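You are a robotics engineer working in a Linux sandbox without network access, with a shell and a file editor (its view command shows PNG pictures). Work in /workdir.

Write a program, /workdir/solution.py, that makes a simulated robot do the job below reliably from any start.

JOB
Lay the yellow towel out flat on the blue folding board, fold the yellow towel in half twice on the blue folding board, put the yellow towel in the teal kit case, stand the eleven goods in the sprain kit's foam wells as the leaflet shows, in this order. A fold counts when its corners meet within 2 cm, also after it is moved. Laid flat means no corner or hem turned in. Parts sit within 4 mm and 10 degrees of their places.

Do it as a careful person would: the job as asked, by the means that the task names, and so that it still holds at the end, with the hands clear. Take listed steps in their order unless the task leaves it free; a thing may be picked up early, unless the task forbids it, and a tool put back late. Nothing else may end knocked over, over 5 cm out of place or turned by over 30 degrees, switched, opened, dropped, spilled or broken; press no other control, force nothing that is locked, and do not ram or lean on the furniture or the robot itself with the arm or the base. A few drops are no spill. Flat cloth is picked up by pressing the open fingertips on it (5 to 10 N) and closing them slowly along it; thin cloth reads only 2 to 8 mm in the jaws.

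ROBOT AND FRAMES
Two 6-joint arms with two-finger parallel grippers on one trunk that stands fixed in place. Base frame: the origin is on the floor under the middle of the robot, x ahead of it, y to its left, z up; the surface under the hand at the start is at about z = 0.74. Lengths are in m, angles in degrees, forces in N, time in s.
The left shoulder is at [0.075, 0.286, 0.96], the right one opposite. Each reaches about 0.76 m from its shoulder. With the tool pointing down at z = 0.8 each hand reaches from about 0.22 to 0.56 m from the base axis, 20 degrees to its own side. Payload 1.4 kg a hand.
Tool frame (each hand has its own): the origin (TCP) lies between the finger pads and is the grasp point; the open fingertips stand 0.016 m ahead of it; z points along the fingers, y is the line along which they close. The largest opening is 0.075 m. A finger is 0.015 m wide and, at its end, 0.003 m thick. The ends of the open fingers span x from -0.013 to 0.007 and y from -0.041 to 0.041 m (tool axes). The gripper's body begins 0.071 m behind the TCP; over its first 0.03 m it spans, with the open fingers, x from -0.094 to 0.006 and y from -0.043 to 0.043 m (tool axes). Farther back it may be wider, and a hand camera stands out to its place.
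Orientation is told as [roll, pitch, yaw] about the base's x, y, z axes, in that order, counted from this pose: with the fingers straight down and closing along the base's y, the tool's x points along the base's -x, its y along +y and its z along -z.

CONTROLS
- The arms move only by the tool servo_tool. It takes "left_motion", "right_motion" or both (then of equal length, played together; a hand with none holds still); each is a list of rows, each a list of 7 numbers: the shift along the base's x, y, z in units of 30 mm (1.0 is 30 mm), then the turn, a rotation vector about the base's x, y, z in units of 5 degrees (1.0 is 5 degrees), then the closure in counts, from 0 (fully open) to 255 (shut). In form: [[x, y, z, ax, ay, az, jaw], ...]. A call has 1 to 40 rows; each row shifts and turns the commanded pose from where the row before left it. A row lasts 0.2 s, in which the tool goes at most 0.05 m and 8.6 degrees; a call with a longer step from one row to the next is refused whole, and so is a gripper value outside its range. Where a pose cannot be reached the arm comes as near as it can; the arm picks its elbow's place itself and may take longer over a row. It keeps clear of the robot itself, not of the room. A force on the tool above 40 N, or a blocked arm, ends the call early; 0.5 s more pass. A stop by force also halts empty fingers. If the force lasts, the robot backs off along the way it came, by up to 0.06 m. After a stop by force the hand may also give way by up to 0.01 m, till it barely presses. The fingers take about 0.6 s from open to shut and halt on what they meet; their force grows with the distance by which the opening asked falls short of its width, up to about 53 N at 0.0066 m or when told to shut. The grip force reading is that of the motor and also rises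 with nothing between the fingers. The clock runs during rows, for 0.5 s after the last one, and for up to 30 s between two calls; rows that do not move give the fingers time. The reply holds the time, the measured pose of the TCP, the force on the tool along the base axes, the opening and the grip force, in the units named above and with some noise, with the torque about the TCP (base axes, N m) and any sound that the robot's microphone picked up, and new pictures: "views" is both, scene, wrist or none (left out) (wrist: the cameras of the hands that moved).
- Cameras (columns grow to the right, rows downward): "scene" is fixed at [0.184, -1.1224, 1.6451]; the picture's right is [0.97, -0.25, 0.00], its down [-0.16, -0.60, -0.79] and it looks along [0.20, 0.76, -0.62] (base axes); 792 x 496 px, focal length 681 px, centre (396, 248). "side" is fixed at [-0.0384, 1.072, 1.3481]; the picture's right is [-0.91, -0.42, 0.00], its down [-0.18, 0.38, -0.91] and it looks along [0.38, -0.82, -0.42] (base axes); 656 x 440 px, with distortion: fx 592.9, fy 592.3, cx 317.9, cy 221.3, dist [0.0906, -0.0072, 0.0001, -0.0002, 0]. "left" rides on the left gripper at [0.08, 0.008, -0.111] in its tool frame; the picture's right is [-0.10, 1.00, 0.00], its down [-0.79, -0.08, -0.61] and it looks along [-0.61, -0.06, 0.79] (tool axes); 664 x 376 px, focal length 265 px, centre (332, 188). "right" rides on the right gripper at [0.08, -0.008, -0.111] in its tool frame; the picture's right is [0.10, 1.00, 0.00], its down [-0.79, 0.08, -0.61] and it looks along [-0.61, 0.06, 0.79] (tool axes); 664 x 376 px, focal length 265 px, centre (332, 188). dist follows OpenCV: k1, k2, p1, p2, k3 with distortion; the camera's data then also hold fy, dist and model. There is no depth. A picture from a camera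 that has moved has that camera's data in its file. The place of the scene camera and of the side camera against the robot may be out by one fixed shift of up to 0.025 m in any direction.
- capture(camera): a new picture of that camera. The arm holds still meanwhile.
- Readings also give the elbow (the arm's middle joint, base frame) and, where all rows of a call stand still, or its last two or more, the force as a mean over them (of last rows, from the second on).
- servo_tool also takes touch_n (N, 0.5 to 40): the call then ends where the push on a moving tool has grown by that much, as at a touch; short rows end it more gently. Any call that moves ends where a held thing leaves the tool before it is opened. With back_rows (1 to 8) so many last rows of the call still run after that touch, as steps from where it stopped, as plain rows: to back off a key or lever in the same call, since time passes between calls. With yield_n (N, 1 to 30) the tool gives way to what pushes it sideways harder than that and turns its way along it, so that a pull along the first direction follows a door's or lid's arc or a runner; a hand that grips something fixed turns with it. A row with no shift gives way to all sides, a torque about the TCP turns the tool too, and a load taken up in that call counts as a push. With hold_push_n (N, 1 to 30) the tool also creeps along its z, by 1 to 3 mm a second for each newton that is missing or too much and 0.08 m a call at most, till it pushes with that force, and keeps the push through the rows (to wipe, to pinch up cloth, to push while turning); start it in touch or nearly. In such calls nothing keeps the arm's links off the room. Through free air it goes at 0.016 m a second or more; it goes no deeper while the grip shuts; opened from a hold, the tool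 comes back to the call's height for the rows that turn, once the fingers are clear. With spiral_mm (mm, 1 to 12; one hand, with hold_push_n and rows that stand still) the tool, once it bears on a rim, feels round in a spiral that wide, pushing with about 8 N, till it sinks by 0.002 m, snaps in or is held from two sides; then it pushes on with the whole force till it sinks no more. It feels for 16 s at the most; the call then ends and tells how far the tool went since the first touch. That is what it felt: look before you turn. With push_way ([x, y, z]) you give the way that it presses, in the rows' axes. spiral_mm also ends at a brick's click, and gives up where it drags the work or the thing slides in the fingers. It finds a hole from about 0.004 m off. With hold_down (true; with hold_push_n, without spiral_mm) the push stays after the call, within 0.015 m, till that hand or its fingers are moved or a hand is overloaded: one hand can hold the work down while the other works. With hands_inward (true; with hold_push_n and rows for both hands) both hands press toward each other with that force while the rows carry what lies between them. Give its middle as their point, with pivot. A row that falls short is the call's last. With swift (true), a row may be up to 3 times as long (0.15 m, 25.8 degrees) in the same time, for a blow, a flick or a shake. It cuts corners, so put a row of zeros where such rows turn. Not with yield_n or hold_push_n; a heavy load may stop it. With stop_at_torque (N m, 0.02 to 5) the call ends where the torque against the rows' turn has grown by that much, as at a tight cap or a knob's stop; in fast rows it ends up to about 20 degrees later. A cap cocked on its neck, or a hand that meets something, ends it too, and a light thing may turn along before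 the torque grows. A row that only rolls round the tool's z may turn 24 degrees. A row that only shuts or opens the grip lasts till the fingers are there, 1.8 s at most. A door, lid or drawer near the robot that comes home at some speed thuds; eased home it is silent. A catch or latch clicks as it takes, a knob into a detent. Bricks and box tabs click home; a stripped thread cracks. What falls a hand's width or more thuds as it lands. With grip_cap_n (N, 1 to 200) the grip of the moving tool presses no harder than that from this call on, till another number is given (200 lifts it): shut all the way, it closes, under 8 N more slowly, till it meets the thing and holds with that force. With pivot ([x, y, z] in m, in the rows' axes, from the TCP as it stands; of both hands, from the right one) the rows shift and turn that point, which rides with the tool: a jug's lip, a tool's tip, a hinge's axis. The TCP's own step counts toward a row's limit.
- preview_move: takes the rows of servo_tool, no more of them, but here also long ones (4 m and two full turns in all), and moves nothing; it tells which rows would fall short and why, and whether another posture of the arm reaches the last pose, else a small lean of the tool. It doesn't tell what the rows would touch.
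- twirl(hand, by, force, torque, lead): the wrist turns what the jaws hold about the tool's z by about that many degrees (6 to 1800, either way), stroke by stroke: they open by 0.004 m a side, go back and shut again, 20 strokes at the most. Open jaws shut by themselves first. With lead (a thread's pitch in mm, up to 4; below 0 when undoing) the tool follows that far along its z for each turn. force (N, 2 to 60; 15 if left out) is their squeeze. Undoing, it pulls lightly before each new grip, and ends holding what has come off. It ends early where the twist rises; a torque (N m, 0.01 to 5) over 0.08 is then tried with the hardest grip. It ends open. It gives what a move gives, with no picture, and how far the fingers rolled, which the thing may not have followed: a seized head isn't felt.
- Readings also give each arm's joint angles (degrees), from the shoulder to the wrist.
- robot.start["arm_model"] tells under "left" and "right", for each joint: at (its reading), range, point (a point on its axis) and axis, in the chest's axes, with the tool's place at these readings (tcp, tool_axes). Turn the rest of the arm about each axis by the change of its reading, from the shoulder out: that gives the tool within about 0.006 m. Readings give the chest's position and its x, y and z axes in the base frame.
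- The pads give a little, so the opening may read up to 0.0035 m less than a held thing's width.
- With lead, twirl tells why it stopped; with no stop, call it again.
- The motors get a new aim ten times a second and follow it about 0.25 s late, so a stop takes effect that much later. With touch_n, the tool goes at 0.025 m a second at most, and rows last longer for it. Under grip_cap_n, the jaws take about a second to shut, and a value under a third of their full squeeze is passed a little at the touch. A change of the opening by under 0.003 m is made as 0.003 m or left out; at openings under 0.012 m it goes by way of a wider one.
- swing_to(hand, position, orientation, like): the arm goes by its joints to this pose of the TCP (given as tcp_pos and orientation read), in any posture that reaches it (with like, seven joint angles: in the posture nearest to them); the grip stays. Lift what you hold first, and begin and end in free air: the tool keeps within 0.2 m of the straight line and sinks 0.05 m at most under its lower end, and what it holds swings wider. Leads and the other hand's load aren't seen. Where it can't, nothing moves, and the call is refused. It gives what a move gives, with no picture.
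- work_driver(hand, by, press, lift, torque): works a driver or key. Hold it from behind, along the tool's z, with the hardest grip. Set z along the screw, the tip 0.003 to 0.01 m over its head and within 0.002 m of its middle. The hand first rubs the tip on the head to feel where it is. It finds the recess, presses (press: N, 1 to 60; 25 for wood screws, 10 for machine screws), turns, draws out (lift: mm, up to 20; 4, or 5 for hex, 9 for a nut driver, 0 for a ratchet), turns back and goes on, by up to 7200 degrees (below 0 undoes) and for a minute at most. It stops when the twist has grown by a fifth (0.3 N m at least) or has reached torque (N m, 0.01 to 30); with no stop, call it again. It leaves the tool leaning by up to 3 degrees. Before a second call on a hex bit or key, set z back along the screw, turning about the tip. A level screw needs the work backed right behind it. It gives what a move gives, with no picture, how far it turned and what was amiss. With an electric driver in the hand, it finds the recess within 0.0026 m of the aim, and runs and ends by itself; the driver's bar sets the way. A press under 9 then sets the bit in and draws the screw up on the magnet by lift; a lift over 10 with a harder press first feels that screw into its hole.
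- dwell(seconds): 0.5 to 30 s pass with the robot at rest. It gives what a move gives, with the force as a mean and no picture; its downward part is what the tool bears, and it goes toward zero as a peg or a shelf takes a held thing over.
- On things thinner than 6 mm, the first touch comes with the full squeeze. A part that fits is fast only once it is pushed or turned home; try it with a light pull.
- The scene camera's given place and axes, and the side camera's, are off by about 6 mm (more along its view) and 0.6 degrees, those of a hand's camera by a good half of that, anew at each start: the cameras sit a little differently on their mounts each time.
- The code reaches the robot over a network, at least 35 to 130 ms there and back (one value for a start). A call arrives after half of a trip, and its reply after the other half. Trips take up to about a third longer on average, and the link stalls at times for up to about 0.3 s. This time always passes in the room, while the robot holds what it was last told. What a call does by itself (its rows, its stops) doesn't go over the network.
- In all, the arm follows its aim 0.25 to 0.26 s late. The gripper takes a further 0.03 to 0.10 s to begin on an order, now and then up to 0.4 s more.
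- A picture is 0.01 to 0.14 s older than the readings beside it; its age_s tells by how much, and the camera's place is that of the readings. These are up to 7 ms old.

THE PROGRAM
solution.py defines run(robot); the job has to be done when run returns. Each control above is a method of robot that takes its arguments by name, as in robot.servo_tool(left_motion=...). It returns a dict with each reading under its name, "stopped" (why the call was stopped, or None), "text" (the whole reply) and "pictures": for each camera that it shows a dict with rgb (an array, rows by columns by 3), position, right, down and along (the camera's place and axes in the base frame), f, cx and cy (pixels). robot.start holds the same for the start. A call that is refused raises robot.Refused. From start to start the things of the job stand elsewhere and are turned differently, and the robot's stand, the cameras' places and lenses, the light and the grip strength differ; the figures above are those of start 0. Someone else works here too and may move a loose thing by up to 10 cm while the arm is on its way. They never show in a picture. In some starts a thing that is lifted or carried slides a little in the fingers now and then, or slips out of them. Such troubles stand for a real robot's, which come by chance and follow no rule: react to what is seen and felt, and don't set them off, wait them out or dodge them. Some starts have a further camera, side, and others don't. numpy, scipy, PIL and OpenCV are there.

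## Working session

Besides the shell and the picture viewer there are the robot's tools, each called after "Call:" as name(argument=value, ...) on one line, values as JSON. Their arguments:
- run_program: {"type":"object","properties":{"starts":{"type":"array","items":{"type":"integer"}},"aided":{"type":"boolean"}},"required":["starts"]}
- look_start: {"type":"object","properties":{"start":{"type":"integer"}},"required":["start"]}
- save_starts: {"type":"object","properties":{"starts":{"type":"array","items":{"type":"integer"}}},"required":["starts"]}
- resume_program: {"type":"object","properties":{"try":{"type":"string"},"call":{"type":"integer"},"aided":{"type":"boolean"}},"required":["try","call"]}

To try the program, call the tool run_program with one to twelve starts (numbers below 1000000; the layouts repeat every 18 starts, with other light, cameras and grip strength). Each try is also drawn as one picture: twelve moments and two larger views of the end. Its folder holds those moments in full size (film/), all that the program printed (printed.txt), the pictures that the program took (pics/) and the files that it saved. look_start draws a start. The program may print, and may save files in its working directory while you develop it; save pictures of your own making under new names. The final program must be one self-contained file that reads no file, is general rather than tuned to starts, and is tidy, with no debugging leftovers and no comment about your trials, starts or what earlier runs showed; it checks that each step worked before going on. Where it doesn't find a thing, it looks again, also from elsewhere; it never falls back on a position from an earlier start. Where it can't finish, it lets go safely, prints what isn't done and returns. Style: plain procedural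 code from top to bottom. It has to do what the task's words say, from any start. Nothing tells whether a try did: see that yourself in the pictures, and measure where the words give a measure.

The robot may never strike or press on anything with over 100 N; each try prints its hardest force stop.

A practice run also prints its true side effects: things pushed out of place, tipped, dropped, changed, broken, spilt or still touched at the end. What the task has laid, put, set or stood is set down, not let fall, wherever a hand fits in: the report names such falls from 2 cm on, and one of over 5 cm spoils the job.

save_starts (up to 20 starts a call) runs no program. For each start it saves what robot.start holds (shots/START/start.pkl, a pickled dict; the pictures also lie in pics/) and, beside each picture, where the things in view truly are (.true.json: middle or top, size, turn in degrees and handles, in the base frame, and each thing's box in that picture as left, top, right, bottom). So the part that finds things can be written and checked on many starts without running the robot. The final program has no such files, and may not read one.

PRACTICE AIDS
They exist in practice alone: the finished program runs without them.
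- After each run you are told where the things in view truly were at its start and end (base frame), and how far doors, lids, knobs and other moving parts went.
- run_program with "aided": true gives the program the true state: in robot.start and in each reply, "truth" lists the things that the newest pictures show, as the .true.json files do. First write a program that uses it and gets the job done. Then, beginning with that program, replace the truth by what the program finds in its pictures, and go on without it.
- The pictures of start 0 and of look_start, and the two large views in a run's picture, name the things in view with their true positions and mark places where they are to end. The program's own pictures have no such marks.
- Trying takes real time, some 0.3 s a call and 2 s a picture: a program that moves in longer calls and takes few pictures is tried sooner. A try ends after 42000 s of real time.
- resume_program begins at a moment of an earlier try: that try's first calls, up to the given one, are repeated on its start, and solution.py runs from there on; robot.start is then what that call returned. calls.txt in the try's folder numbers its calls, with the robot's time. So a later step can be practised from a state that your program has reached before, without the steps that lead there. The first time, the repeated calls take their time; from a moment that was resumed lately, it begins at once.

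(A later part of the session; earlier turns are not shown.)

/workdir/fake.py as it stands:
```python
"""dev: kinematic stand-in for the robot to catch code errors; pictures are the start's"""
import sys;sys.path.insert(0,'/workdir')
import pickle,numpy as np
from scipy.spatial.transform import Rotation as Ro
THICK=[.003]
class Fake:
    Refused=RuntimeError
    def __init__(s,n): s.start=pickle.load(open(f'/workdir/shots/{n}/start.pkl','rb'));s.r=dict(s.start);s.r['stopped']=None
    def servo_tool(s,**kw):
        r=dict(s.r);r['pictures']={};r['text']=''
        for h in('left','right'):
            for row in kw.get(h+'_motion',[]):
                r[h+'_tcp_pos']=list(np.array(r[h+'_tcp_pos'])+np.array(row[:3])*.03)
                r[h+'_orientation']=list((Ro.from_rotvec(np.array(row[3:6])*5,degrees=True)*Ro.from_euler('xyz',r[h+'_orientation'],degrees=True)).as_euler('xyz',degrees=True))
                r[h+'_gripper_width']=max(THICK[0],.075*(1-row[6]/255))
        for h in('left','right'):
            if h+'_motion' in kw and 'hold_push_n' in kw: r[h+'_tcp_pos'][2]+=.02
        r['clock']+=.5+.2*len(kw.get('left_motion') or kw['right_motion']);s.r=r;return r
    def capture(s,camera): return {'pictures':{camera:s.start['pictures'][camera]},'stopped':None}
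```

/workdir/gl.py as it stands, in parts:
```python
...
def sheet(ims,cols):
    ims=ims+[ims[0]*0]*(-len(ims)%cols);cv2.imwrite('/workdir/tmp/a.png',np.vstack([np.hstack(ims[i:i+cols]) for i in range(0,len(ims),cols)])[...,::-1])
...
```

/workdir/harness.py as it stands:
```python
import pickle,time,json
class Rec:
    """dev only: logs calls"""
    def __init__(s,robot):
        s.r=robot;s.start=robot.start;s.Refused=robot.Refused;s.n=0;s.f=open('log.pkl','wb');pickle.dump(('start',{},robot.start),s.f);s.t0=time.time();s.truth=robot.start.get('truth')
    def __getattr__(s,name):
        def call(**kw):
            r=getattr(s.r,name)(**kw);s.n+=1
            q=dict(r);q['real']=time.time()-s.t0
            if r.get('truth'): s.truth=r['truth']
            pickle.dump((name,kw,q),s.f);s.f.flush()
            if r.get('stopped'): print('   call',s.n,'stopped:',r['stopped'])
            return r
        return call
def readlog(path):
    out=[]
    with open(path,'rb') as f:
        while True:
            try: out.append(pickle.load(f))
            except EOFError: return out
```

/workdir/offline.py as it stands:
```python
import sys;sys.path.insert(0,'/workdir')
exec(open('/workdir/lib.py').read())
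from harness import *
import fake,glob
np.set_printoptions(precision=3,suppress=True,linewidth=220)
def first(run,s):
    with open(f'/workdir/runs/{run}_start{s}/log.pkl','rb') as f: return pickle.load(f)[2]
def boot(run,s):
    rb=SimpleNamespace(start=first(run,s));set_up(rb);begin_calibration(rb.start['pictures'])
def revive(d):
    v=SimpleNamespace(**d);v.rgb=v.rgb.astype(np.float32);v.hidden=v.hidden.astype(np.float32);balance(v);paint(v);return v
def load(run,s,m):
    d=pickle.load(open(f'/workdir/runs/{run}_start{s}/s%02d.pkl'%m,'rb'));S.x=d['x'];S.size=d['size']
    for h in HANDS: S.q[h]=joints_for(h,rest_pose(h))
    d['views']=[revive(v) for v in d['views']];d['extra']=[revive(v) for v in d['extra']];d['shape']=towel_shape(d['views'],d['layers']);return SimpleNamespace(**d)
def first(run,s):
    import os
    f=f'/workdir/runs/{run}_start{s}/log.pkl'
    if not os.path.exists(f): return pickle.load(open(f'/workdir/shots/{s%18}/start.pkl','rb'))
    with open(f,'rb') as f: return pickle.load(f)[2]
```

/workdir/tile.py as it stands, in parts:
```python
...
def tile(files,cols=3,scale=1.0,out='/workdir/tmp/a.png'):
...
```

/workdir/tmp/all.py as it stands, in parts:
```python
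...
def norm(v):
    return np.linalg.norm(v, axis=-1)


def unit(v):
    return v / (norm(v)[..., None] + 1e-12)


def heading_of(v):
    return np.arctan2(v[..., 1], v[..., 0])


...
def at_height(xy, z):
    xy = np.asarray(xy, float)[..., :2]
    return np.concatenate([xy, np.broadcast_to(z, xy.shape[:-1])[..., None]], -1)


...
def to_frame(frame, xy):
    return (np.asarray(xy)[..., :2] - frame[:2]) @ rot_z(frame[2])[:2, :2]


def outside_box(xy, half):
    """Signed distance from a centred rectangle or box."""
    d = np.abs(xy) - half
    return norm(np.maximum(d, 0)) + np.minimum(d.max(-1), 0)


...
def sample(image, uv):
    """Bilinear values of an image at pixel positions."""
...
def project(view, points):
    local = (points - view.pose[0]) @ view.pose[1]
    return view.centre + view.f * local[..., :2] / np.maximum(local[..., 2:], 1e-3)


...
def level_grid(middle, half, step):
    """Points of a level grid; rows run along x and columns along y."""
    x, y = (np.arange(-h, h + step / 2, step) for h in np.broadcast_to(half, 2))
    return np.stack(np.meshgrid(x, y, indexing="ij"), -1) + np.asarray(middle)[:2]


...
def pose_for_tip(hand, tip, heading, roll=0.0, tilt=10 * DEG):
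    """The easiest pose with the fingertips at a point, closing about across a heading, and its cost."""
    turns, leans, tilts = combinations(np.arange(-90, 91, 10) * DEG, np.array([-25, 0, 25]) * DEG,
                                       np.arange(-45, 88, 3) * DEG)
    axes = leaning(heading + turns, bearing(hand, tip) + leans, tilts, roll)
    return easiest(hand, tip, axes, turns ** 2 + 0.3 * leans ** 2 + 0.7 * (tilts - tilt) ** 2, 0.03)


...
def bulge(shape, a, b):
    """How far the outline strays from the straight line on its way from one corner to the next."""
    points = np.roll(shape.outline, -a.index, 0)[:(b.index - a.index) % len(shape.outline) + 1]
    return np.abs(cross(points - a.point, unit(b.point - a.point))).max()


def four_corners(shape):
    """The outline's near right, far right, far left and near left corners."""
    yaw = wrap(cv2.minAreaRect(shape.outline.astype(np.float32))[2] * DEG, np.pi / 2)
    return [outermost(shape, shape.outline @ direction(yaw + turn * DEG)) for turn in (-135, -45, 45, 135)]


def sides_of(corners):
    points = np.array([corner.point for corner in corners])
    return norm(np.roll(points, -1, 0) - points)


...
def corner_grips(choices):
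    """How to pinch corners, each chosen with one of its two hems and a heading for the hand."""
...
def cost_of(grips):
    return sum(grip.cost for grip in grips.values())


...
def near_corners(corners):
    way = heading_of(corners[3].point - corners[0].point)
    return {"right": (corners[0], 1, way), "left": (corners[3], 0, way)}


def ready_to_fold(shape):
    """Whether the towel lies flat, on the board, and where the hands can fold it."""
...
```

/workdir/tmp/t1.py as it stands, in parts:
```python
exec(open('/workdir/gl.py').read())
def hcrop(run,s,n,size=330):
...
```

```bash
cd /workdir; cat gl.py | head -60; cat lib.py; cat tmp/q3.py | head -40
```

```text
# offline access to the goods pictures of a run
exec(open('/workdir/offline.py').read())
def recs(run,s,tag=None):
    for f in sorted(glob.glob(f'/workdir/runs/{run}_start{s}/g*.pkl')):
        d=SimpleNamespace(**pickle.load(open(f,'rb')));d.n=int(f[-7:-4])
        if tag is None or d.tag in tag.split(): yield d
def crop(d,point,half,size=200,img=None):
    v=SimpleNamespace(**d.view) if isinstance(d.view,dict) else d.view;uv=project(v,point);r=max(half*v.f/norm(point-v.pose[0]),12)
    return cv2.resize(cv2.getRectSubPix((v.rgb if img is None else img).astype(np.float32),(int(2*r),int(2*r)),tuple((uv-.5).tolist())),(size,size),interpolation=cv2.INTER_CUBIC).clip(0,255).astype(np.uint8)
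def sheet(ims,cols):
    ims=ims+[ims[0]*0]*(-len(ims)%cols);cv2.imwrite('/workdir/tmp/a.png',np.vstack([np.hstack(ims[i:i+cols]) for i in range(0,len(ims),cols)])[...,::-1])
STARTS22=[0,1,2,3,4,6,7,9,10,14,16,17]
def truths(d,case=[None]):
    """true goods of a record in my frame"""
    c=[t for t in d.T if t['name']=='teal kit case' and 'centre' in t]
    if c: case[0]=np.array(c[0]['centre'][:2])
    out=[]
    for t in d.T:
        k=t['name'].split()[-1]
        if k in GOODS and case[0] is not None:
            p=at_height(from_frame(np.r_[d.x[CASE][:2],d.x[BOARD][2]],np.array(t['centre'][:2])-case[0]),t['centre'][2])
            out.append(SimpleNamespace(kind=k,foot=p-GOODS[k][1]/2*UP,axes=rot_z((t['yaw']+90)*DEG+d.x[BOARD][2]),tilt=t['tilt'],centre=p,t=t))
    return out
import glob
SRC=''.join(open(f).read() for f in sorted(glob.glob('/workdir/src/[a-y]_*.py')))
open('/workdir/tmp/all.py','w').write(SRC)
exec(compile(SRC,'/workdir/tmp/all.py','exec'))
import os,sys
if '/runs/' not in os.getcwd() and os.path.exists('/workdir/tmp/a.png'): os.remove('/workdir/tmp/a.png')
import sys;sys.path.insert(0,'/workdir')
from offline import *
import re
run=sys.argv[1]
for s in [int(a) for a in sys.argv[2:]]:
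    boot(run,s)
    for l in open(f'/workdir/runs/{run}_start{s}/dev.txt'):
        m=re.match(r'\[(\w+) m(\d+) .* sp([\d.]+)/(\S+)',l)
        if not m: continue
        tag,k=m[1],int(m[2])
        if tag=='L1' and float(m[3])>.85:
            d=load(run,s,k);sh=d.shape;cs=four_corners(sh);pts=np.array([c.point for c in cs])
            missing=min((np.tile(o,2)-sides_of(cs) for o in (TOWEL_SIDES,TOWEL_SIDES[::-1])),key=norm)
            far_end=at_height(pts[1]+[-PINCHED,BESIDE],BOARD_Z+.014)
            C=np.array(d.T['own_corners'])
            print(s,k,m[3],m[4],'READY' if ready_to_fold(sh) else '-','clean',[int(c.clean) for c in cs],'miss',(missing*1000).round(),'bulge',[round(bulge(sh,cs[i-1],cs[i])*1000) for i in range(4)],'out %.0f'%(1000*outside_box(to_frame(S.x[BOARD],pts),BOARD_HALF).max()),'yaw %.0f'%(heading_of(pts[1]-pts[0])/DEG),'cost %.1f %.1f'%(cost_of(corner_grips(near_corners(cs))),pose_for_tip('right',far_end,np.pi/2)[1]),'z',((C[:,2]-BOARD_Z)*1000).round(),(pts[[0,1]]*1000).round().tolist(),S.x[BOARD][:2])
        if tag=='L2':
            d=load(run,s,k);sh=d.shape
            ext=np.ptp(to_frame(np.array([0,0,long_way(sh)-np.pi/2]),sh.outline),axis=0)
            print(s,k,'   L2',has_reached(1,sh),S.size,((ext-S.size/[2,1])*1000).round(),'fill %.2f'%(sh.spread*TOWEL_SIDES.prod()/ext.prod()),'out %.0f'%(1000*outside_box(to_frame(S.x[BOARD],sh.outline),BOARD_HALF).max()))
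```

```bash
cd /workdir; sed -n 1,200p src/b_sight.py
```

```text
# ---------------------------------------------------------------------------------------------- pictures

FULL = 251


def sample(image, uv):
    """Bilinear values of an image at pixel positions."""
    flat = (uv.reshape(-1, 2) - 0.5).clip(-9, 9999).astype(np.float32)
    count = len(flat)
    grid = np.resize(flat, (count // 512 + 1, 512, 2)) if count else np.zeros((1, 1, 2), np.float32)
    values = cv2.remap(image.astype(np.float32, copy=False), grid, None, cv2.INTER_LINEAR,
                       borderMode=cv2.BORDER_REPLICATE)
    return values.reshape(-1, *image.shape[2:])[:count].reshape(uv.shape[:-1] + image.shape[2:])


def project(view, points):
    local = (points - view.pose[0]) @ view.pose[1]
    return view.centre + view.f * local[..., :2] / np.maximum(local[..., 2:], 1e-3)


def rays(view, uv):
    return at_height((uv - view.centre) / view.f, 1.0) @ view.pose[1].T


def on_level(view, uv, z):
    """Where the rays through these pixels meet a height."""
    ray = rays(view, uv)
    return view.pose[0] + ray * ((z - view.pose[0][2]) / np.minimum(ray[..., 2], -1e-3))[..., None]


def in_sight(view, uv):
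    """Which pixel positions lie in the picture and are not hidden by the camera's own hand."""
    inside = (uv > 1).all(-1) & (uv < 2 * view.centre - 1).all(-1)
    return inside & (sample(view.hidden, uv) == 0)


def behind_beam(camera, points):
    """Which points the robot's own beam hides from a camera's place."""
    low, high = ((BEAM_MIDDLE + side * BEAM_HALF - camera) / (points - camera + 1e-9) for side in (-1, 1))
    return np.maximum(np.minimum(low, high).max(-1), 0) < np.minimum(np.maximum(low, high).min(-1), 1)


def pixels_of(mask):
    return np.argwhere(mask)[:, ::-1] + 0.5


def grow(mask, pixels):
    disc = cv2.getStructuringElement(cv2.MORPH_ELLIPSE, (2 * abs(pixels) + 1,) * 2)
    return (cv2.dilate if pixels > 0 else cv2.erode)(mask.astype(np.uint8), disc) > 0


def table_pixels(view, middle, half):
    """The colours of the nearly white pixels that show a part of the table."""
    uv = np.mgrid[2:2 * view.centre[0]:4, 2:2 * view.centre[1]:4].reshape(2, -1).T
    rgb = sample(view.smooth, uv[outside_box(on_level(view, uv, TABLE_Z)[:, :2] - middle, half) < 0])
    return rgb[(np.abs(np.log(rgb / rgb[:, 1:2]) - [0, 0, -0.1]) < [0.2, 1, 0.24]).all(1) & (rgb[:, 1] > 70)]


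def balance(view):
    """Take a picture's colours against the table's; what is overexposed counts as near to that as it may be."""
    view.smooth = cv2.GaussianBlur(view.rgb, (0, 0), 0.7) + 2
    near, whole = table_pixels(view, [0.38, 0.05], [0.18, 0.45]), table_pixels(view, [0.5, 0], [0.3, 0.6])
    near = near[near.max(1, initial=0) < FULL]
    near = near[np.argsort(near[:, 1])[len(near) // 2:]]
    S.tints[view.camera] = np.vstack([S.tints.get(view.camera, [1, 1, 0.9]), near / near[:, 1:2]])[:20000]
    light = np.percentile(whole[:, 1], 87) if len(whole) > 50 else S.light.get(view.camera, 210)
    light = np.clip(light, *S.light.setdefault(view.camera, light) * np.array([0.7, 1.4]))
    shade = view.smooth / np.float32(light * np.percentile(S.tints[view.camera], 30, 0))
    view.shade = np.where(view.smooth > FULL, shade.max(2, keepdims=True), shade)


def hand_outline(hand, width):
    """The part of a wrist picture that the hand hides at an opening."""
    camera = SimpleNamespace(pose=camera_mount(hand, S.x), f=S.lens[hand][0], centre=S.lens[hand][1])
    mask = np.zeros((2 * camera.centre[::-1]).astype(int), np.uint8)
    parts = [(FINGER + [0, width / 2, 0]) * [1, side, 1] for side in (1, -1)] + [PALM]
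    for part in parts:
        for first in range(0, len(part) - 4, 4):
            cv2.fillConvexPoly(mask, cv2.convexHull(project(camera, part[first:first + 8]).astype(np.int32)), 1)
    return grow(mask, 4 if hand in S.fingers_seen else 12).astype(np.float32)


def paint(view):
    """Sort a view's pixels by their colours."""
    red, green, blue = np.moveaxis(view.shade, 2, 0)
    view.warm, view.cool, view.light = np.log(red / green), np.log(blue / green), green
    warm, cool = view.warm, view.cool
    view.blue = (cool > 0.27) & (warm > -0.33) & (warm < 0) & (green > 0.15) & (green < 0.7)
    view.teal = (warm < -0.3) & (cool > 0.04) & (cool < 0.3) & (green > 0.2)
    view.yellow = (cool < -0.25) & (warm > -0.06) & (warm < 0.2) & (green > 0.1)
    view.bare = (np.abs(warm - 0.02) < 0.13) & (cool > -0.25) & (cool < 0.09) & (green > 0.33)
    view.pale = (np.abs(warm) < 0.12) & (np.abs(cool) < 0.16) & (green > 0.55)
    view.foamy, view.likeness = np.minimum(1.3 * red - 0.3 * green, 0.5), {}


def make_view(camera, picture):
    """A picture with its camera's pose and its colours taken against the table's."""
    view = SimpleNamespace(camera=camera, f=picture["f"], centre=np.array([picture["cx"], picture["cy"]]))
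    view.rgb = picture["rgb"].astype(np.float32)
    if camera in HANDS:
        place, axes = given_pose(picture)
        axes = axes @ S.mount[camera][1].T
        view.q, view.play = inverse(camera, (place - axes @ S.mount[camera][0], axes)), S.play[camera].copy()
        view.hidden = hand_outline(camera, opening(camera))
    else:
        view.hidden = np.zeros(view.rgb.shape[:2], np.float32)
    view.slack = np.zeros(SLACK.size)
    view.pose = camera_pose(view, S.x, view.slack)
    balance(view)
    paint(view)
    if camera in HANDS and camera not in S.fingers_seen and opening(camera) > 0.07:
        see_fingers(view)
        view.pose = camera_pose(view, S.x, view.slack)
    uv = np.mgrid[2:2 * view.centre[0]:4, 2:2 * view.centre[1]:4].T
    beam = grow(behind_beam(view.pose[0], view.pose[0] + 2 * rays(view, uv)), 1).astype(np.float32)
    view.hidden = np.maximum(view.hidden, cv2.resize(beam, view.hidden.shape[::-1]))
    return view


def level_grid(middle, half, step):
    """Points of a level grid; rows run along x and columns along y."""
    x, y = (np.arange(-h, h + step / 2, step) for h in np.broadcast_to(half, 2))
    return np.stack(np.meshgrid(x, y, indexing="ij"), -1) + np.asarray(middle)[:2]


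# ------------------------------------------------------------------------------------------- calibration
# One Kalman filter holds the places of the board and the case, each arm's joint errors and camera mount,
# and the scene camera's error. Every picture of the board's or the case's edges refines it.

BOARD, CASE = slice(0, 3), slice(3, 6)
PART = {"left": slice(6, 28), "right": slice(28, 50), "scene": slice(50, 56)}
OFFSET, BACKLASH, DROOP, SHIFT = slice(0, 6), slice(6, 12), 12, slice(13, 16)
MOUNT_TURN, MOUNT_SHIFT = slice(16, 19), slice(19, 22)
ARM_MEAN = np.r_[np.zeros(6), np.array([-0.05, -0.05, 0, -0.2, -0.15, -0.25, 0.6]) * DEG, np.zeros(9)]
ARM_SPREAD = np.r_[np.array([0.7, 0.7, 0.7, 3.5, 2.5, 4, 0.1, 0.1, 0.15, 0.2, 0.2, 0.2, 0.5]) * DEG,
                   [0.005] * 3, [0.45 * DEG] * 3, [0.004] * 3]
SCENE_SPREAD = np.r_[[0.7 * DEG] * 3, [0.016] * 3]
SLACK = np.r_[np.array([0.1, 0.12, 0.15, 0.25, 0.25, 0.25]) * DEG, [0.0007] * 3]
FINGER = np.array([[x, y, z] for z, low, thick in ((0.016, -0.006, 0.003), (-0.013, -0.026, 0.011),
                                                   (-0.04, -0.07, 0.026), (-0.062, -0.094, 0.028))
                   for x, y in ((0.007, 0), (0.005, thick), (low, 0), (low, 0.003))])
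PALM = np.array([[x, y, z] for z, y0 in ((-0.057, 0.036), (-0.072, 0.046), (-0.1, 0.046))
                 for x in (0.006, -0.094) for y in (-y0, y0)])
FINGER_EDGES = np.array([[(-0.023, 0.0002, -0.008), (-0.010, 0.0002, 0.010)],
                         [(0.0058, 0.0008, 0.0156), (0.0058, 0.0022, 0.0156)],
                         [(0.006, 0.0036, 0.013), (0.006, 0.0068, -0.006)]])


def joint_errors(part, q, play):
    droop = part[DROOP] * np.cos(q[..., 1:4].sum(-1, keepdims=True)) * np.eye(6)[3]
    return part[OFFSET] + part[BACKLASH] * play + droop


def real_pose(hand, part, q, play, slack):
    tcp, axes = forward(hand, q + joint_errors(part, q, play) + slack)
    return tcp + part[SHIFT], axes


def camera_mount(hand, x):
    part = x[PART[hand]]
    return S.mount[hand][0] + part[MOUNT_SHIFT], turn_of(part[MOUNT_TURN]) @ S.mount[hand][1]


def camera_pose(view, x, slack):
    part = x[PART[view.camera]]
    if view.camera not in HANDS:
        place, axes = S.mount[view.camera]
        return place + part[3:], turn_of(part[:3]) @ axes
    tcp, axes = real_pose(view.camera, part, view.q, view.play, slack[:6])
    place, turn = camera_mount(view.camera, x)
    return tcp + axes @ place + slack[6:], axes @ turn


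def given_pose(picture):
    axes = Rotation.from_matrix(np.c_[picture["right"], picture["down"], picture["along"]]).as_matrix()
    return np.array(picture["position"]), axes


def rectangle_edges(middle, half, count, extent):
    """Points and outward normals along a rectangle's sides."""
    along = np.linspace(-extent, extent, count)[:, None]
    normals = np.array([[1, 0], [-1, 0], [0, 1], [0, -1]])
    points = [middle + (normal + along * normal[::-1]) * half for normal in normals]
    return np.vstack(points), np.repeat(normals, count, 0)


def well_edges(kind, middle):
    if kind == "box":
        return rectangle_edges(middle, BOX_HALF + WELL_PLAY, 5, 0.7)
    count = 14 if kind == "vial" else 24
    normals = direction(np.arange(count) * 2 * np.pi / count)
    return middle + normals * (GOODS[kind][0] + WELL_PLAY), normals


def picture_normals(view, points, normals):
    """Pixel positions of points on level edges, and the edges' outward normals in the picture."""
    uv = project(view, points)
    along = unit(project(view, points + 0.001 * np.cross(UP, normals)) - uv)
```

```bash
cd /workdir; cat offline.py; cat > tmp/u3.py <<'E'
import sys;sys.path.insert(0,'/workdir')
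from offline import *
import re
from multiprocessing import Pool
def one(a):
    run,s=a;out=[]
    boot(run,s);L=open(f'/workdir/runs/{run}_start{s}/dev.txt').read().split('\n')
    for i,l in enumerate(L):
        m=re.match(r'\[(\w+) m(\d+) .* sp([\d.]+)/(\S+)',l)
        if not m or m[1]!='L1' or float(m[3])<=.92: continue
        k=int(m[2]);d=load(run,s,k);sh=d.shape;cs=four_corners(sh);pts=np.array([c.point for c in cs])
        missing=min((np.tile(o,2)-sides_of(cs) for o in (TOWEL_SIDES,TOWEL_SIDES[::-1])),key=norm)
        far_end=at_height(pts[1]+[-PINCHED,BESIDE],BOARD_Z+.014)
        C=np.array(d.T['own_corners']);C=C[norm(C[:,:2]-pts[:,None]).argmin(1)]
        off=pts-C[:,:2];off-=np.median(off,0)
        out.append(dict(run=run,s=s,k=k,sp=m[3],lo=m[4],ready=bool(ready_to_fold(sh)),clean=[int(c.clean) for c in cs],miss=missing*1000,bulge=[round(bulge(sh,cs[i-1],cs[i])*1000) for i in range(4)],
          out=1000*outside_box(to_frame(S.x[BOARD],pts),BOARD_HALF).max(),yaw=heading_of(pts[1]-pts[0])/DEG,cost=(cost_of(corner_grips(near_corners(cs))),pose_for_tip('right',far_end,np.pi/2)[1]),z=(C[:,2]-BOARD_Z)*1000,
          inw=(off*unit(pts-pts.mean(0))).sum(1)*1000,blunt=np.array([norm(sh.outline-c.point).min() for c in cs])*1000,pts=pts,C=C,outline=sh.outline,ts=sides_of([SimpleNamespace(point=c[:2]) for c in C])*1000))
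    return out
if __name__=='__main__':
    jobs=[(r,int(d.split('start')[-1])) for r in ('028','040') for d in sorted(glob.glob(f'/workdir/runs/{r}_start*'))]
    R=sum(Pool(6).map(one,jobs),[]);pickle.dump(R,open('/workdir/tmp/u3.pkl','wb'))
    f=lambda a:' '.join('%3d'%round(x) for x in np.ravel(a))
    for r in R: print('%3d %2d %s/%-4s %s cl%s miss%s bul%s out%3d yaw%3d c%.1f,%.1f z%s in%s bl%s'%(r['s'],r['k'],r['sp'],r['lo'],'Y' if r['ready'] else '-',''.join(map(str,r['clean'])),f(r['miss'].max()),f(max(r['bulge'])),r['out'],r['yaw'],*r['cost'],f(r['z']),f(r['inw']),f(r['blunt'])))
E
nproc; time python3 tmp/u3.py
```

```text
import sys;sys.path.insert(0,'/workdir')
exec(open('/workdir/lib.py').read())
from harness import *
import fake,glob
np.set_printoptions(precision=3,suppress=True,linewidth=220)
def first(run,s):
    with open(f'/workdir/runs/{run}_start{s}/log.pkl','rb') as f: return pickle.load(f)[2]
def boot(run,s):
    rb=SimpleNamespace(start=first(run,s));set_up(rb);begin_calibration(rb.start['pictures'])
def revive(d):
    v=SimpleNamespace(**d);v.rgb=v.rgb.astype(np.float32);v.hidden=v.hidden.astype(np.float32);balance(v);paint(v);return v
def load(run,s,m):
    d=pickle.load(open(f'/workdir/runs/{run}_start{s}/s%02d.pkl'%m,'rb'));S.x=d['x'];S.size=d['size']
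    for h in HANDS: S.q[h]=joints_for(h,rest_pose(h))
    d['views']=[revive(v) for v in d['views']];d['extra']=[revive(v) for v in d['extra']];d['shape']=towel_shape(d['views'],d['layers']);return SimpleNamespace(**d)
def first(run,s):
    import os
    f=f'/workdir/runs/{run}_start{s}/log.pkl'
    if not os.path.exists(f): return pickle.load(open(f'/workdir/shots/{s%18}/start.pkl','rb'))
    with open(f,'rb') as f: return pickle.load(f)[2]
2multiprocessing.pool.RemoteTraceback: 
"""
Traceback (most recent call last):
  File "/workdir/tmp/u3.py", line 11, in one
    k=int(m[2]);d=load(run,s,k);sh=d.shape;cs=four_corners(sh);pts=np.array([c.point for c in cs])
                                              ~~~~~~~~~~~~^^^^
  File "/workdir/tmp/all.py", line 1167, in four_corners
    yaw = wrap(cv2.minAreaRect(shape.outline.astype(np.float32))[2] * DEG, np.pi / 2)
                               ^^^^^^^^^^^^^
AttributeError: 'NoneType' object has no attribute 'outline'
"""

The above exception was the direct cause of the following exception:

Traceback (most recent call last):
  File "/workdir/tmp/u3.py", line 22, in <module>
    R=sum(Pool(6).map(one,jobs),[]);pickle.dump(R,open('/workdir/tmp/u3.pkl','wb'))
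          ~~~~~~~~~~~^^^^^^^^^^
AttributeError: 'NoneType' object has no attribute 'outline'

real	0m19.146s
user	0m34.509s
sys	0m1.857s
```

```bash
cd /workdir; sed -i 's/k=int(m\[2\]);d=load(run,s,k);sh=d.shape;cs=/k=int(m[2]);d=load(run,s,k);sh=d.shape\n        if sh is None: print("NONE",run,s,k,os.path.exists(f"\/workdir\/runs\/{run}_start{s}\/log.pkl"));continue\n        cs=/' tmp/u3.py; sed -i 's/Pool(6)/Pool(2)/' tmp/u3.py; time python3 tmp/u3.py; df -h /workdir | tail -1
```

```text
NONE 028 65 4 False
 65  9 0.93/0.95 - cl0001 miss194 bul100 out  0 yaw 22 c0.4,inf z  9   3   3   3 in -9  27  32  12 bl  1   0   8   4
 65 10 0.99/1.0  - cl0011 miss118 bul 37 out  4 yaw  1 c0.4,1.6 z 11   7  11   8 in-16 -30 -19 -26 bl  2   0   1   0
 65 17 0.99/1.0  Y cl1111 miss  7 bul  5 out  0 yaw  5 c0.0,0.3 z  3   4   4   3 in  1   0   0   0 bl  3   2   3   2
 66  7 0.99/1.0  - cl1111 miss  8 bul 78 out -8 yaw  7 c0.0,0.2 z  3   3   3   5 in  1   4   0  -1 bl  2   6   3   1
 67  7 0.99/0.99 Y cl1111 miss  2 bul  7 out-19 yaw  1 c0.0,0.3 z  3  13  12  11 in  2   3   3   2 bl  1   3   1   1
 67 15 0.98/1.0  Y cl1111 miss  5 bul  5 out-27 yaw -4 c0.0,0.2 z  5   3  10  17 in  2   0   4   4 bl  3   2   3   4
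 68  7 0.93/0.94 - cl1011 miss 35 bul 21 out-19 yaw  4 c0.0,0.4 z  3   3   3   3 in  1   9   0  -2 bl  2   0   4   1
 68  8 1.00/1.0  Y cl1111 miss  5 bul  4 out-22 yaw  0 c0.0,0.4 z 11  14  10  12 in  1   3   2   4 bl  0   2   2   2
 69  5 0.99/0.99 Y cl1111 miss  5 bul  6 out -2 yaw  0 c0.0,0.2 z  5   3   8   9 in  1  -1   4   1 bl  1   4   3   1
 69 10 0.95/0.97 - cl0111 miss 36 bul 34 out  1 yaw  4 c0.1,0.3 z  3   6   3   3 in 31   0   5   0 bl  0   1   7   2
 69 11 0.97/0.97 - cl1111 miss 32 bul 33 out  5 yaw  5 c0.0,0.3 z  3   6   3   3 in 36   4   5   0 bl  3   4   2   2
 69 12 0.99/1.0  - cl1011 miss  8 bul  6 out 32 yaw 10 c0.0,0.4 z  3  -3   3   3 in  5  -1   2   0 bl  6   2   6   3
 69 13 0.99/1.0  Y cl1111 miss  5 bul  5 out  0 yaw  0 c0.0,0.3 z  3  16   7   4 in  0   3   2  -1 bl  2   3   0   0
 69 18 0.97/0.98 - cl1111 miss 19 bul 13 out  7 yaw  6 c0.0,0.2 z  3  -3   3   3 in -1  -4  -2  -3 bl  2   2   1   2
 69 19 0.99/1.0  Y cl1111 miss  6 bul  6 out  2 yaw  3 c0.0,0.3 z 11  14   6  12 in  2   3   0   0 bl  0   1   2   1
 70  5 0.97/0.98 - cl1011 miss 12 bul  7 out-43 yaw -3 c0.0,0.1 z  4  10   9   3 in  1   0   0   1 bl  2   0   1   3
 70  6 1.00/0.99 Y cl1111 miss  4 bul  4 out-44 yaw  0 c0.0,0.2 z  4  11   8   3 in  1   1  -1   0 bl  2   2   0   2
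 71  8 0.99/1.0  Y cl1111 miss  5 bul  6 out-12 yaw -2 c0.2,0.7 z  3   9   3   4 in -1   5  -1   1 bl  0   3   3   2
 72  6 1.00/1.0  Y cl1111 miss  4 bul  4 out-25 yaw  0 c0.0,0.1 z  5   8  10   3 in  0   2   0   1 bl  2   3   0   2
 73  5 0.99/1.0  Y cl1111 miss  5 bul  6 out-17 yaw  0 c0.0,0.2 z  9  13  12  12 in  3   3   2   2 bl  1   2   1   1
 74  4 0.96/0.98 Y cl1111 miss 13 bul  9 out -1 yaw -4 c0.1,0.3 z  8  14   3   3 in -1   4   0   1 bl  1   4   3   2
 74 15 0.98/0.99 Y cl1111 miss  9 bul  7 out-16 yaw  2 c0.1,0.5 z  3   8  10   7 in  0   0   5   0 bl  3   2   1   1
 75  4 0.96/0.98 - cl1111 miss 18 bul  7 out  9 yaw  3 c0.0,0.3 z 15   1   3   3 in  3   1   0  -2 bl  2   4   4   2
 75  5 1.00/1.0  - cl1111 miss  5 bul  5 out 14 yaw  7 c0.0,0.4 z  8  14   6  11 in  3   5   0   1 bl  2   2   1   1
 75  6 0.99/1.0  Y cl1111 miss  6 bul  6 out -5 yaw  1 c0.0,0.3 z  3   3   3   3 in  1  -4   1  -2 bl  2   1   7   2
 76  9 0.94/0.95 - cl1111 miss 61 bul 22 out-24 yaw  3 c0.0,0.3 z  3   3   3   3 in  1  -2  54  -3 bl  2   1   3   2
 76 12 0.99/1.0  Y cl1111 miss  4 bul  8 out-26 yaw  1 c0.0,0.2 z  3  14  14   4 in  1   2   4   0 bl  1   3   2   2
112  9 0.96/0.99 Y cl1111 miss 11 bul  7 out-30 yaw -4 c0.0,0.1 z  3   3   3   7 in  0   1  -3  -1 bl  2   3   3   1
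112 18 0.99/1.0  Y cl1111 miss  3 bul  4 out-14 yaw  2 c0.0,0.2 z  4  14   9  11 in  3   4   2   1 bl  2   3   2   0
112 24 0.94/0.97 - cl1111 miss 34 bul 12 out-27 yaw  1 c0.0,0.2 z  3   5   3   3 in  2  -1  -1  30 bl  3   1   4   6
112 25 0.99/1.0  Y cl1111 miss  4 bul  3 out-20 yaw -5 c0.0,0.1 z  3  12   3   6 in -1   2  -1  -1 bl  0   3   3   1
113  7 0.98/1.0  Y cl1111 miss  8 bul  5 out-21 yaw  5 c0.0,0.1 z  3  10   6   3 in  3  -1   0   1 bl  4   2   2   1
113 17 0.97/0.98 Y cl1111 miss 13 bul  6 out -6 yaw  3 c0.0,0.1 z  7  15   3   3 in  0   2  -3  -2 bl  1   1   2   1
113 22 0.97/1.0  - cl1111 miss 13 bul  5 out 29 yaw  9 c0.0,0.2 z 12   1   5   5 in  3  -6   0  -2 bl  4   1   2   1
113 41 0.99/1.0  Y cl1111 miss  7 bul  7 out-18 yaw  1 c0.0,0.1 z  3  12   3  12 in  4   2   2   5 bl  3   1   5   1
114 10 1.00/1.0  Y cl1111 miss  3 bul  4 out-20 yaw  2 c0.0,0.4 z  3  11  10  11 in  4   2   1   1 bl  4   1   3   1
114 15 0.96/0.98 Y cl1111 miss 11 bul  9 out-23 yaw  0 c0.0,0.3 z 15  14   3  10 in  5   4   1   3 bl  3   2   2   1
115  6 0.98/0.98 Y cl1111 miss  8 bul  6 out  0 yaw  2 c0.1,0.4 z  7  11   8  14 in  3   3   0   5 bl  2   2   1   3
115 27 0.97/0.98 - cl1111 miss 32 bul 21 out -5 yaw  2 c0.0,0.3 z 10  10  10   3 in  4   1   0  14 bl  2   1   1   4
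115 28 0.98/1.0  - cl1111 miss 12 bul  4 out 19 yaw -3 c0.1,0.3 z  3   3   6   3 in -1   1   1   1 bl  2   5   1   2
115 29 0.99/1.0  Y cl1111 miss  5 bul  6 out  4 yaw  2 c0.0,0.4 z  4  10   9   3 in  2   0   1   1 bl  2   1   1   2
115 33 0.93/0.95 - cl1111 miss 27 bul 19 out -7 yaw  0 c0.0,0.3 z  3   3   3   3 in  2   2  -2  31 bl  3   3   4   6
115 34 0.98/1.0  - cl1111 miss  9 bul  5 out 39 yaw -9 c0.1,0.3 z 13   6  -3   9 in -1   3  -2   1 bl  1   5   4   1
115 35 0.99/1.0  - cl1011 miss  7 bul  6 out -2 yaw  1 c0.0,0.3 z  3   3   3   3 in  1  -2   2  -1 bl  3   0   4   1
115 47 0.97/0.99 - cl1111 miss 36 bul 19 out  0 yaw  1 c0.0,0.3 z  4  14   7   3 in  1   3   0  14 bl  1   2   3   4
115 48 0.99/1.0  - cl1111 miss  6 bul  3 out 23 yaw -4 c0.1,0.3 z  3   5   2   3 in  0  -1   0  -1 bl  3   2   3   2
115 49 1.00/1.0  - cl1110 miss  4 bul  4 out  2 yaw  1 c0.0,0.4 z  3  13  10   3 in  0   0   0   1 bl  0   1   1   2
116  7 0.93/0.96 - cl0111 miss 35 bul  8 out 31 yaw 17 c0.0,0.2 z -3  -3   3   7 in -2  -3  -1  -4 bl  0   2   3   2
116  8 0.98/1.0  Y cl1111 miss  6 bul  5 out  1 yaw  5 c0.0,0.1 z  7   7   8  14 in  1   1   1   1 bl  0   1   2   1
116 14 0.97/0.99 Y cl1111 miss  9 bul  5 out -7 yaw  0 c0.0,0.1 z  3   8   3   3 in  0   2  -2   0 bl  2   4   2   2
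116 20 0.98/1.0  Y cl1111 miss 12 bul  5 out  0 yaw  1 c0.0,0.1 z  4   3   3   6 in -1  -3   0  -1 bl  2   1   1   2
116 25 0.96/0.98 - cl1111 miss 29 bul 28 out -9 yaw  3 c0.0,0.1 z  3   3   6   3 in  2  -2  -1  32 bl  3   2   2   4
116 26 0.99/1.0  Y cl1111 miss 10 bul  5 out  0 yaw  0 c0.0,0.1 z  3   3   3   3 in  1  -2  -1   2 bl  3   3   2   3
116 30 0.99/1.0  - cl1111 miss 10 bul  6 out  8 yaw -5 c0.0,0.1 z  7   4   2   5 in  0   1  -1   1 bl  1   4   3   4
116 31 0.99/1.0  Y cl1111 miss  9 bul  8 out -3 yaw  0 c0.0,0.1 z  3   3   6   8 in  2  -2   2  -1 bl  3   3   3   0
117 14 0.98/1.0  Y cl1111 miss 10 bul  6 out-22 yaw  0 c0.0,0.3 z  3   3   3   3 in -2  -1   1  -2 bl  1   1   4   2
118  4 0.98/0.99 Y cl1111 miss  9 bul  5 out-16 yaw  2 c0.1,0.5 z  3   3   3   3 in -1   0   1  -1 bl  2   2   4   2
119  4 0.99/1.0  Y cl1111 miss  6 bul  5 out  0 yaw -1 c0.0,0.2 z  3   3   3   3 in  1   0   1  -1 bl  3   4   3   2
120  9 0.95/0.97 - cl1111 miss 25 bul 19 out  4 yaw  4 c0.0,0.2 z  3   4   8   3 in  0   1   5   2 bl  2   6   2   2
120 10 0.98/1.0  Y cl1111 miss  7 bul  5 out-23 yaw  5 c0.0,0.1 z  3   7   4   3 in  1   1  -1   1 bl  3   3   2   3
121  7 0.97/0.95 - cl1101 miss 17 bul 10 out-15 yaw  0 c0.0,0.3 z  3  13  25   3 in  5   2  15   2 bl  2   2   2   3
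121  8 0.94/0.95 - cl1111 miss 33 bul 23 out-19 yaw  5 c0.0,0.3 z  3  10   9  10 in  2   2  -1  40 bl  3   2   1   5
121  9 0.95/0.94 - cl1111 miss 28 bul 24 out -1 yaw -4 c0.0,0.2 z  3  11   8   3 in  4   1  53   1 bl  2   2   3   4
121 13 0.99/0.99 Y cl1111 miss 15 bul  9 out-36 yaw  2 c0.0,0.4 z  3   7   8   3 in  2  -2  15  -2 bl  3   0   3   1
121 26 1.00/1.0  Y cl1111 miss  9 bul  6 out -8 yaw -1 c0.0,0.3 z  3   3   7   3 in  2  -2  19  -1 bl  4   1   3   4
122 13 0.99/1.0  Y cl1111 miss  4 bul  4 out-14 yaw  3 c0.0,0.3 z  3   9   3   3 in  1   0   0   0 bl  2   0   4   2
123  4 0.93/0.94 - cl1111 miss 66 bul 27 out  0 yaw  1 c0.0,0.1 z  3   3   3   3 in 24   2   0  -1 bl  1   4   2   2
123  5 0.98/1.0  Y cl1111 miss  9 bul  5 out  1 yaw  4 c0.0,0.3 z  3   3   3   3 in  1  -2  -1  -1 bl  2   1   3   2
123 11 0.97/0.98 Y cl1111 miss 15 bul  6 out  0 yaw  1 c0.0,0.3 z 17   3   3   3 in  5   0   3  -2 bl  2   2   5   2
/dev/vda        252G   21G   61G  26% /
real	0m19.564s
user	0m33.371s
sys	0m1.726s
```

```bash
cd /workdir; cat > tmp/u4.py <<'E'
exec(open('/workdir/gl.py').read())
ims=[]
for a in sys.argv[1:]:
    run,s,k,i=a.split(':');boot(run,int(s));d=load(run,int(s),int(k));c=four_corners(d.shape)[int(i)]
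    for v in d.views[:2]+[d.views[0]]*(2-len(d.views)):
        g=level_grid(c.point-.025*(c.point-d.shape.outline.mean(0))/.2,.06,.12/280)
        im=np.ascontiguousarray(sample(v.rgb,project(v,at_height(g,BOARD_Z+.004))).astype(np.uint8))
        px=lambda p:tuple(np.round((np.asarray(p)[:2]-g[0,0])[::-1]/(.12/280)).astype(int).tolist())
        for C in d.T['own_corners']: cv2.circle(im,px(C),3,(255,0,0))
        for p,cl in zip(d.shape.outline,d.shape.clear): cv2.circle(im,px(p),0,(255,255,255) if cl else (255,0,255))
        cv2.drawMarker(im,px(c.point),(0,255,255),0,9);cv2.putText(im,a,(3,12),0,.42,(255,0,0));ims.append(im)
sheet(ims,4)
E
python3 tmp/u4.py 040:121:13:2 040:121:26:2 040:115:35:1 040:115:49:3
```

```text
(no output)
```

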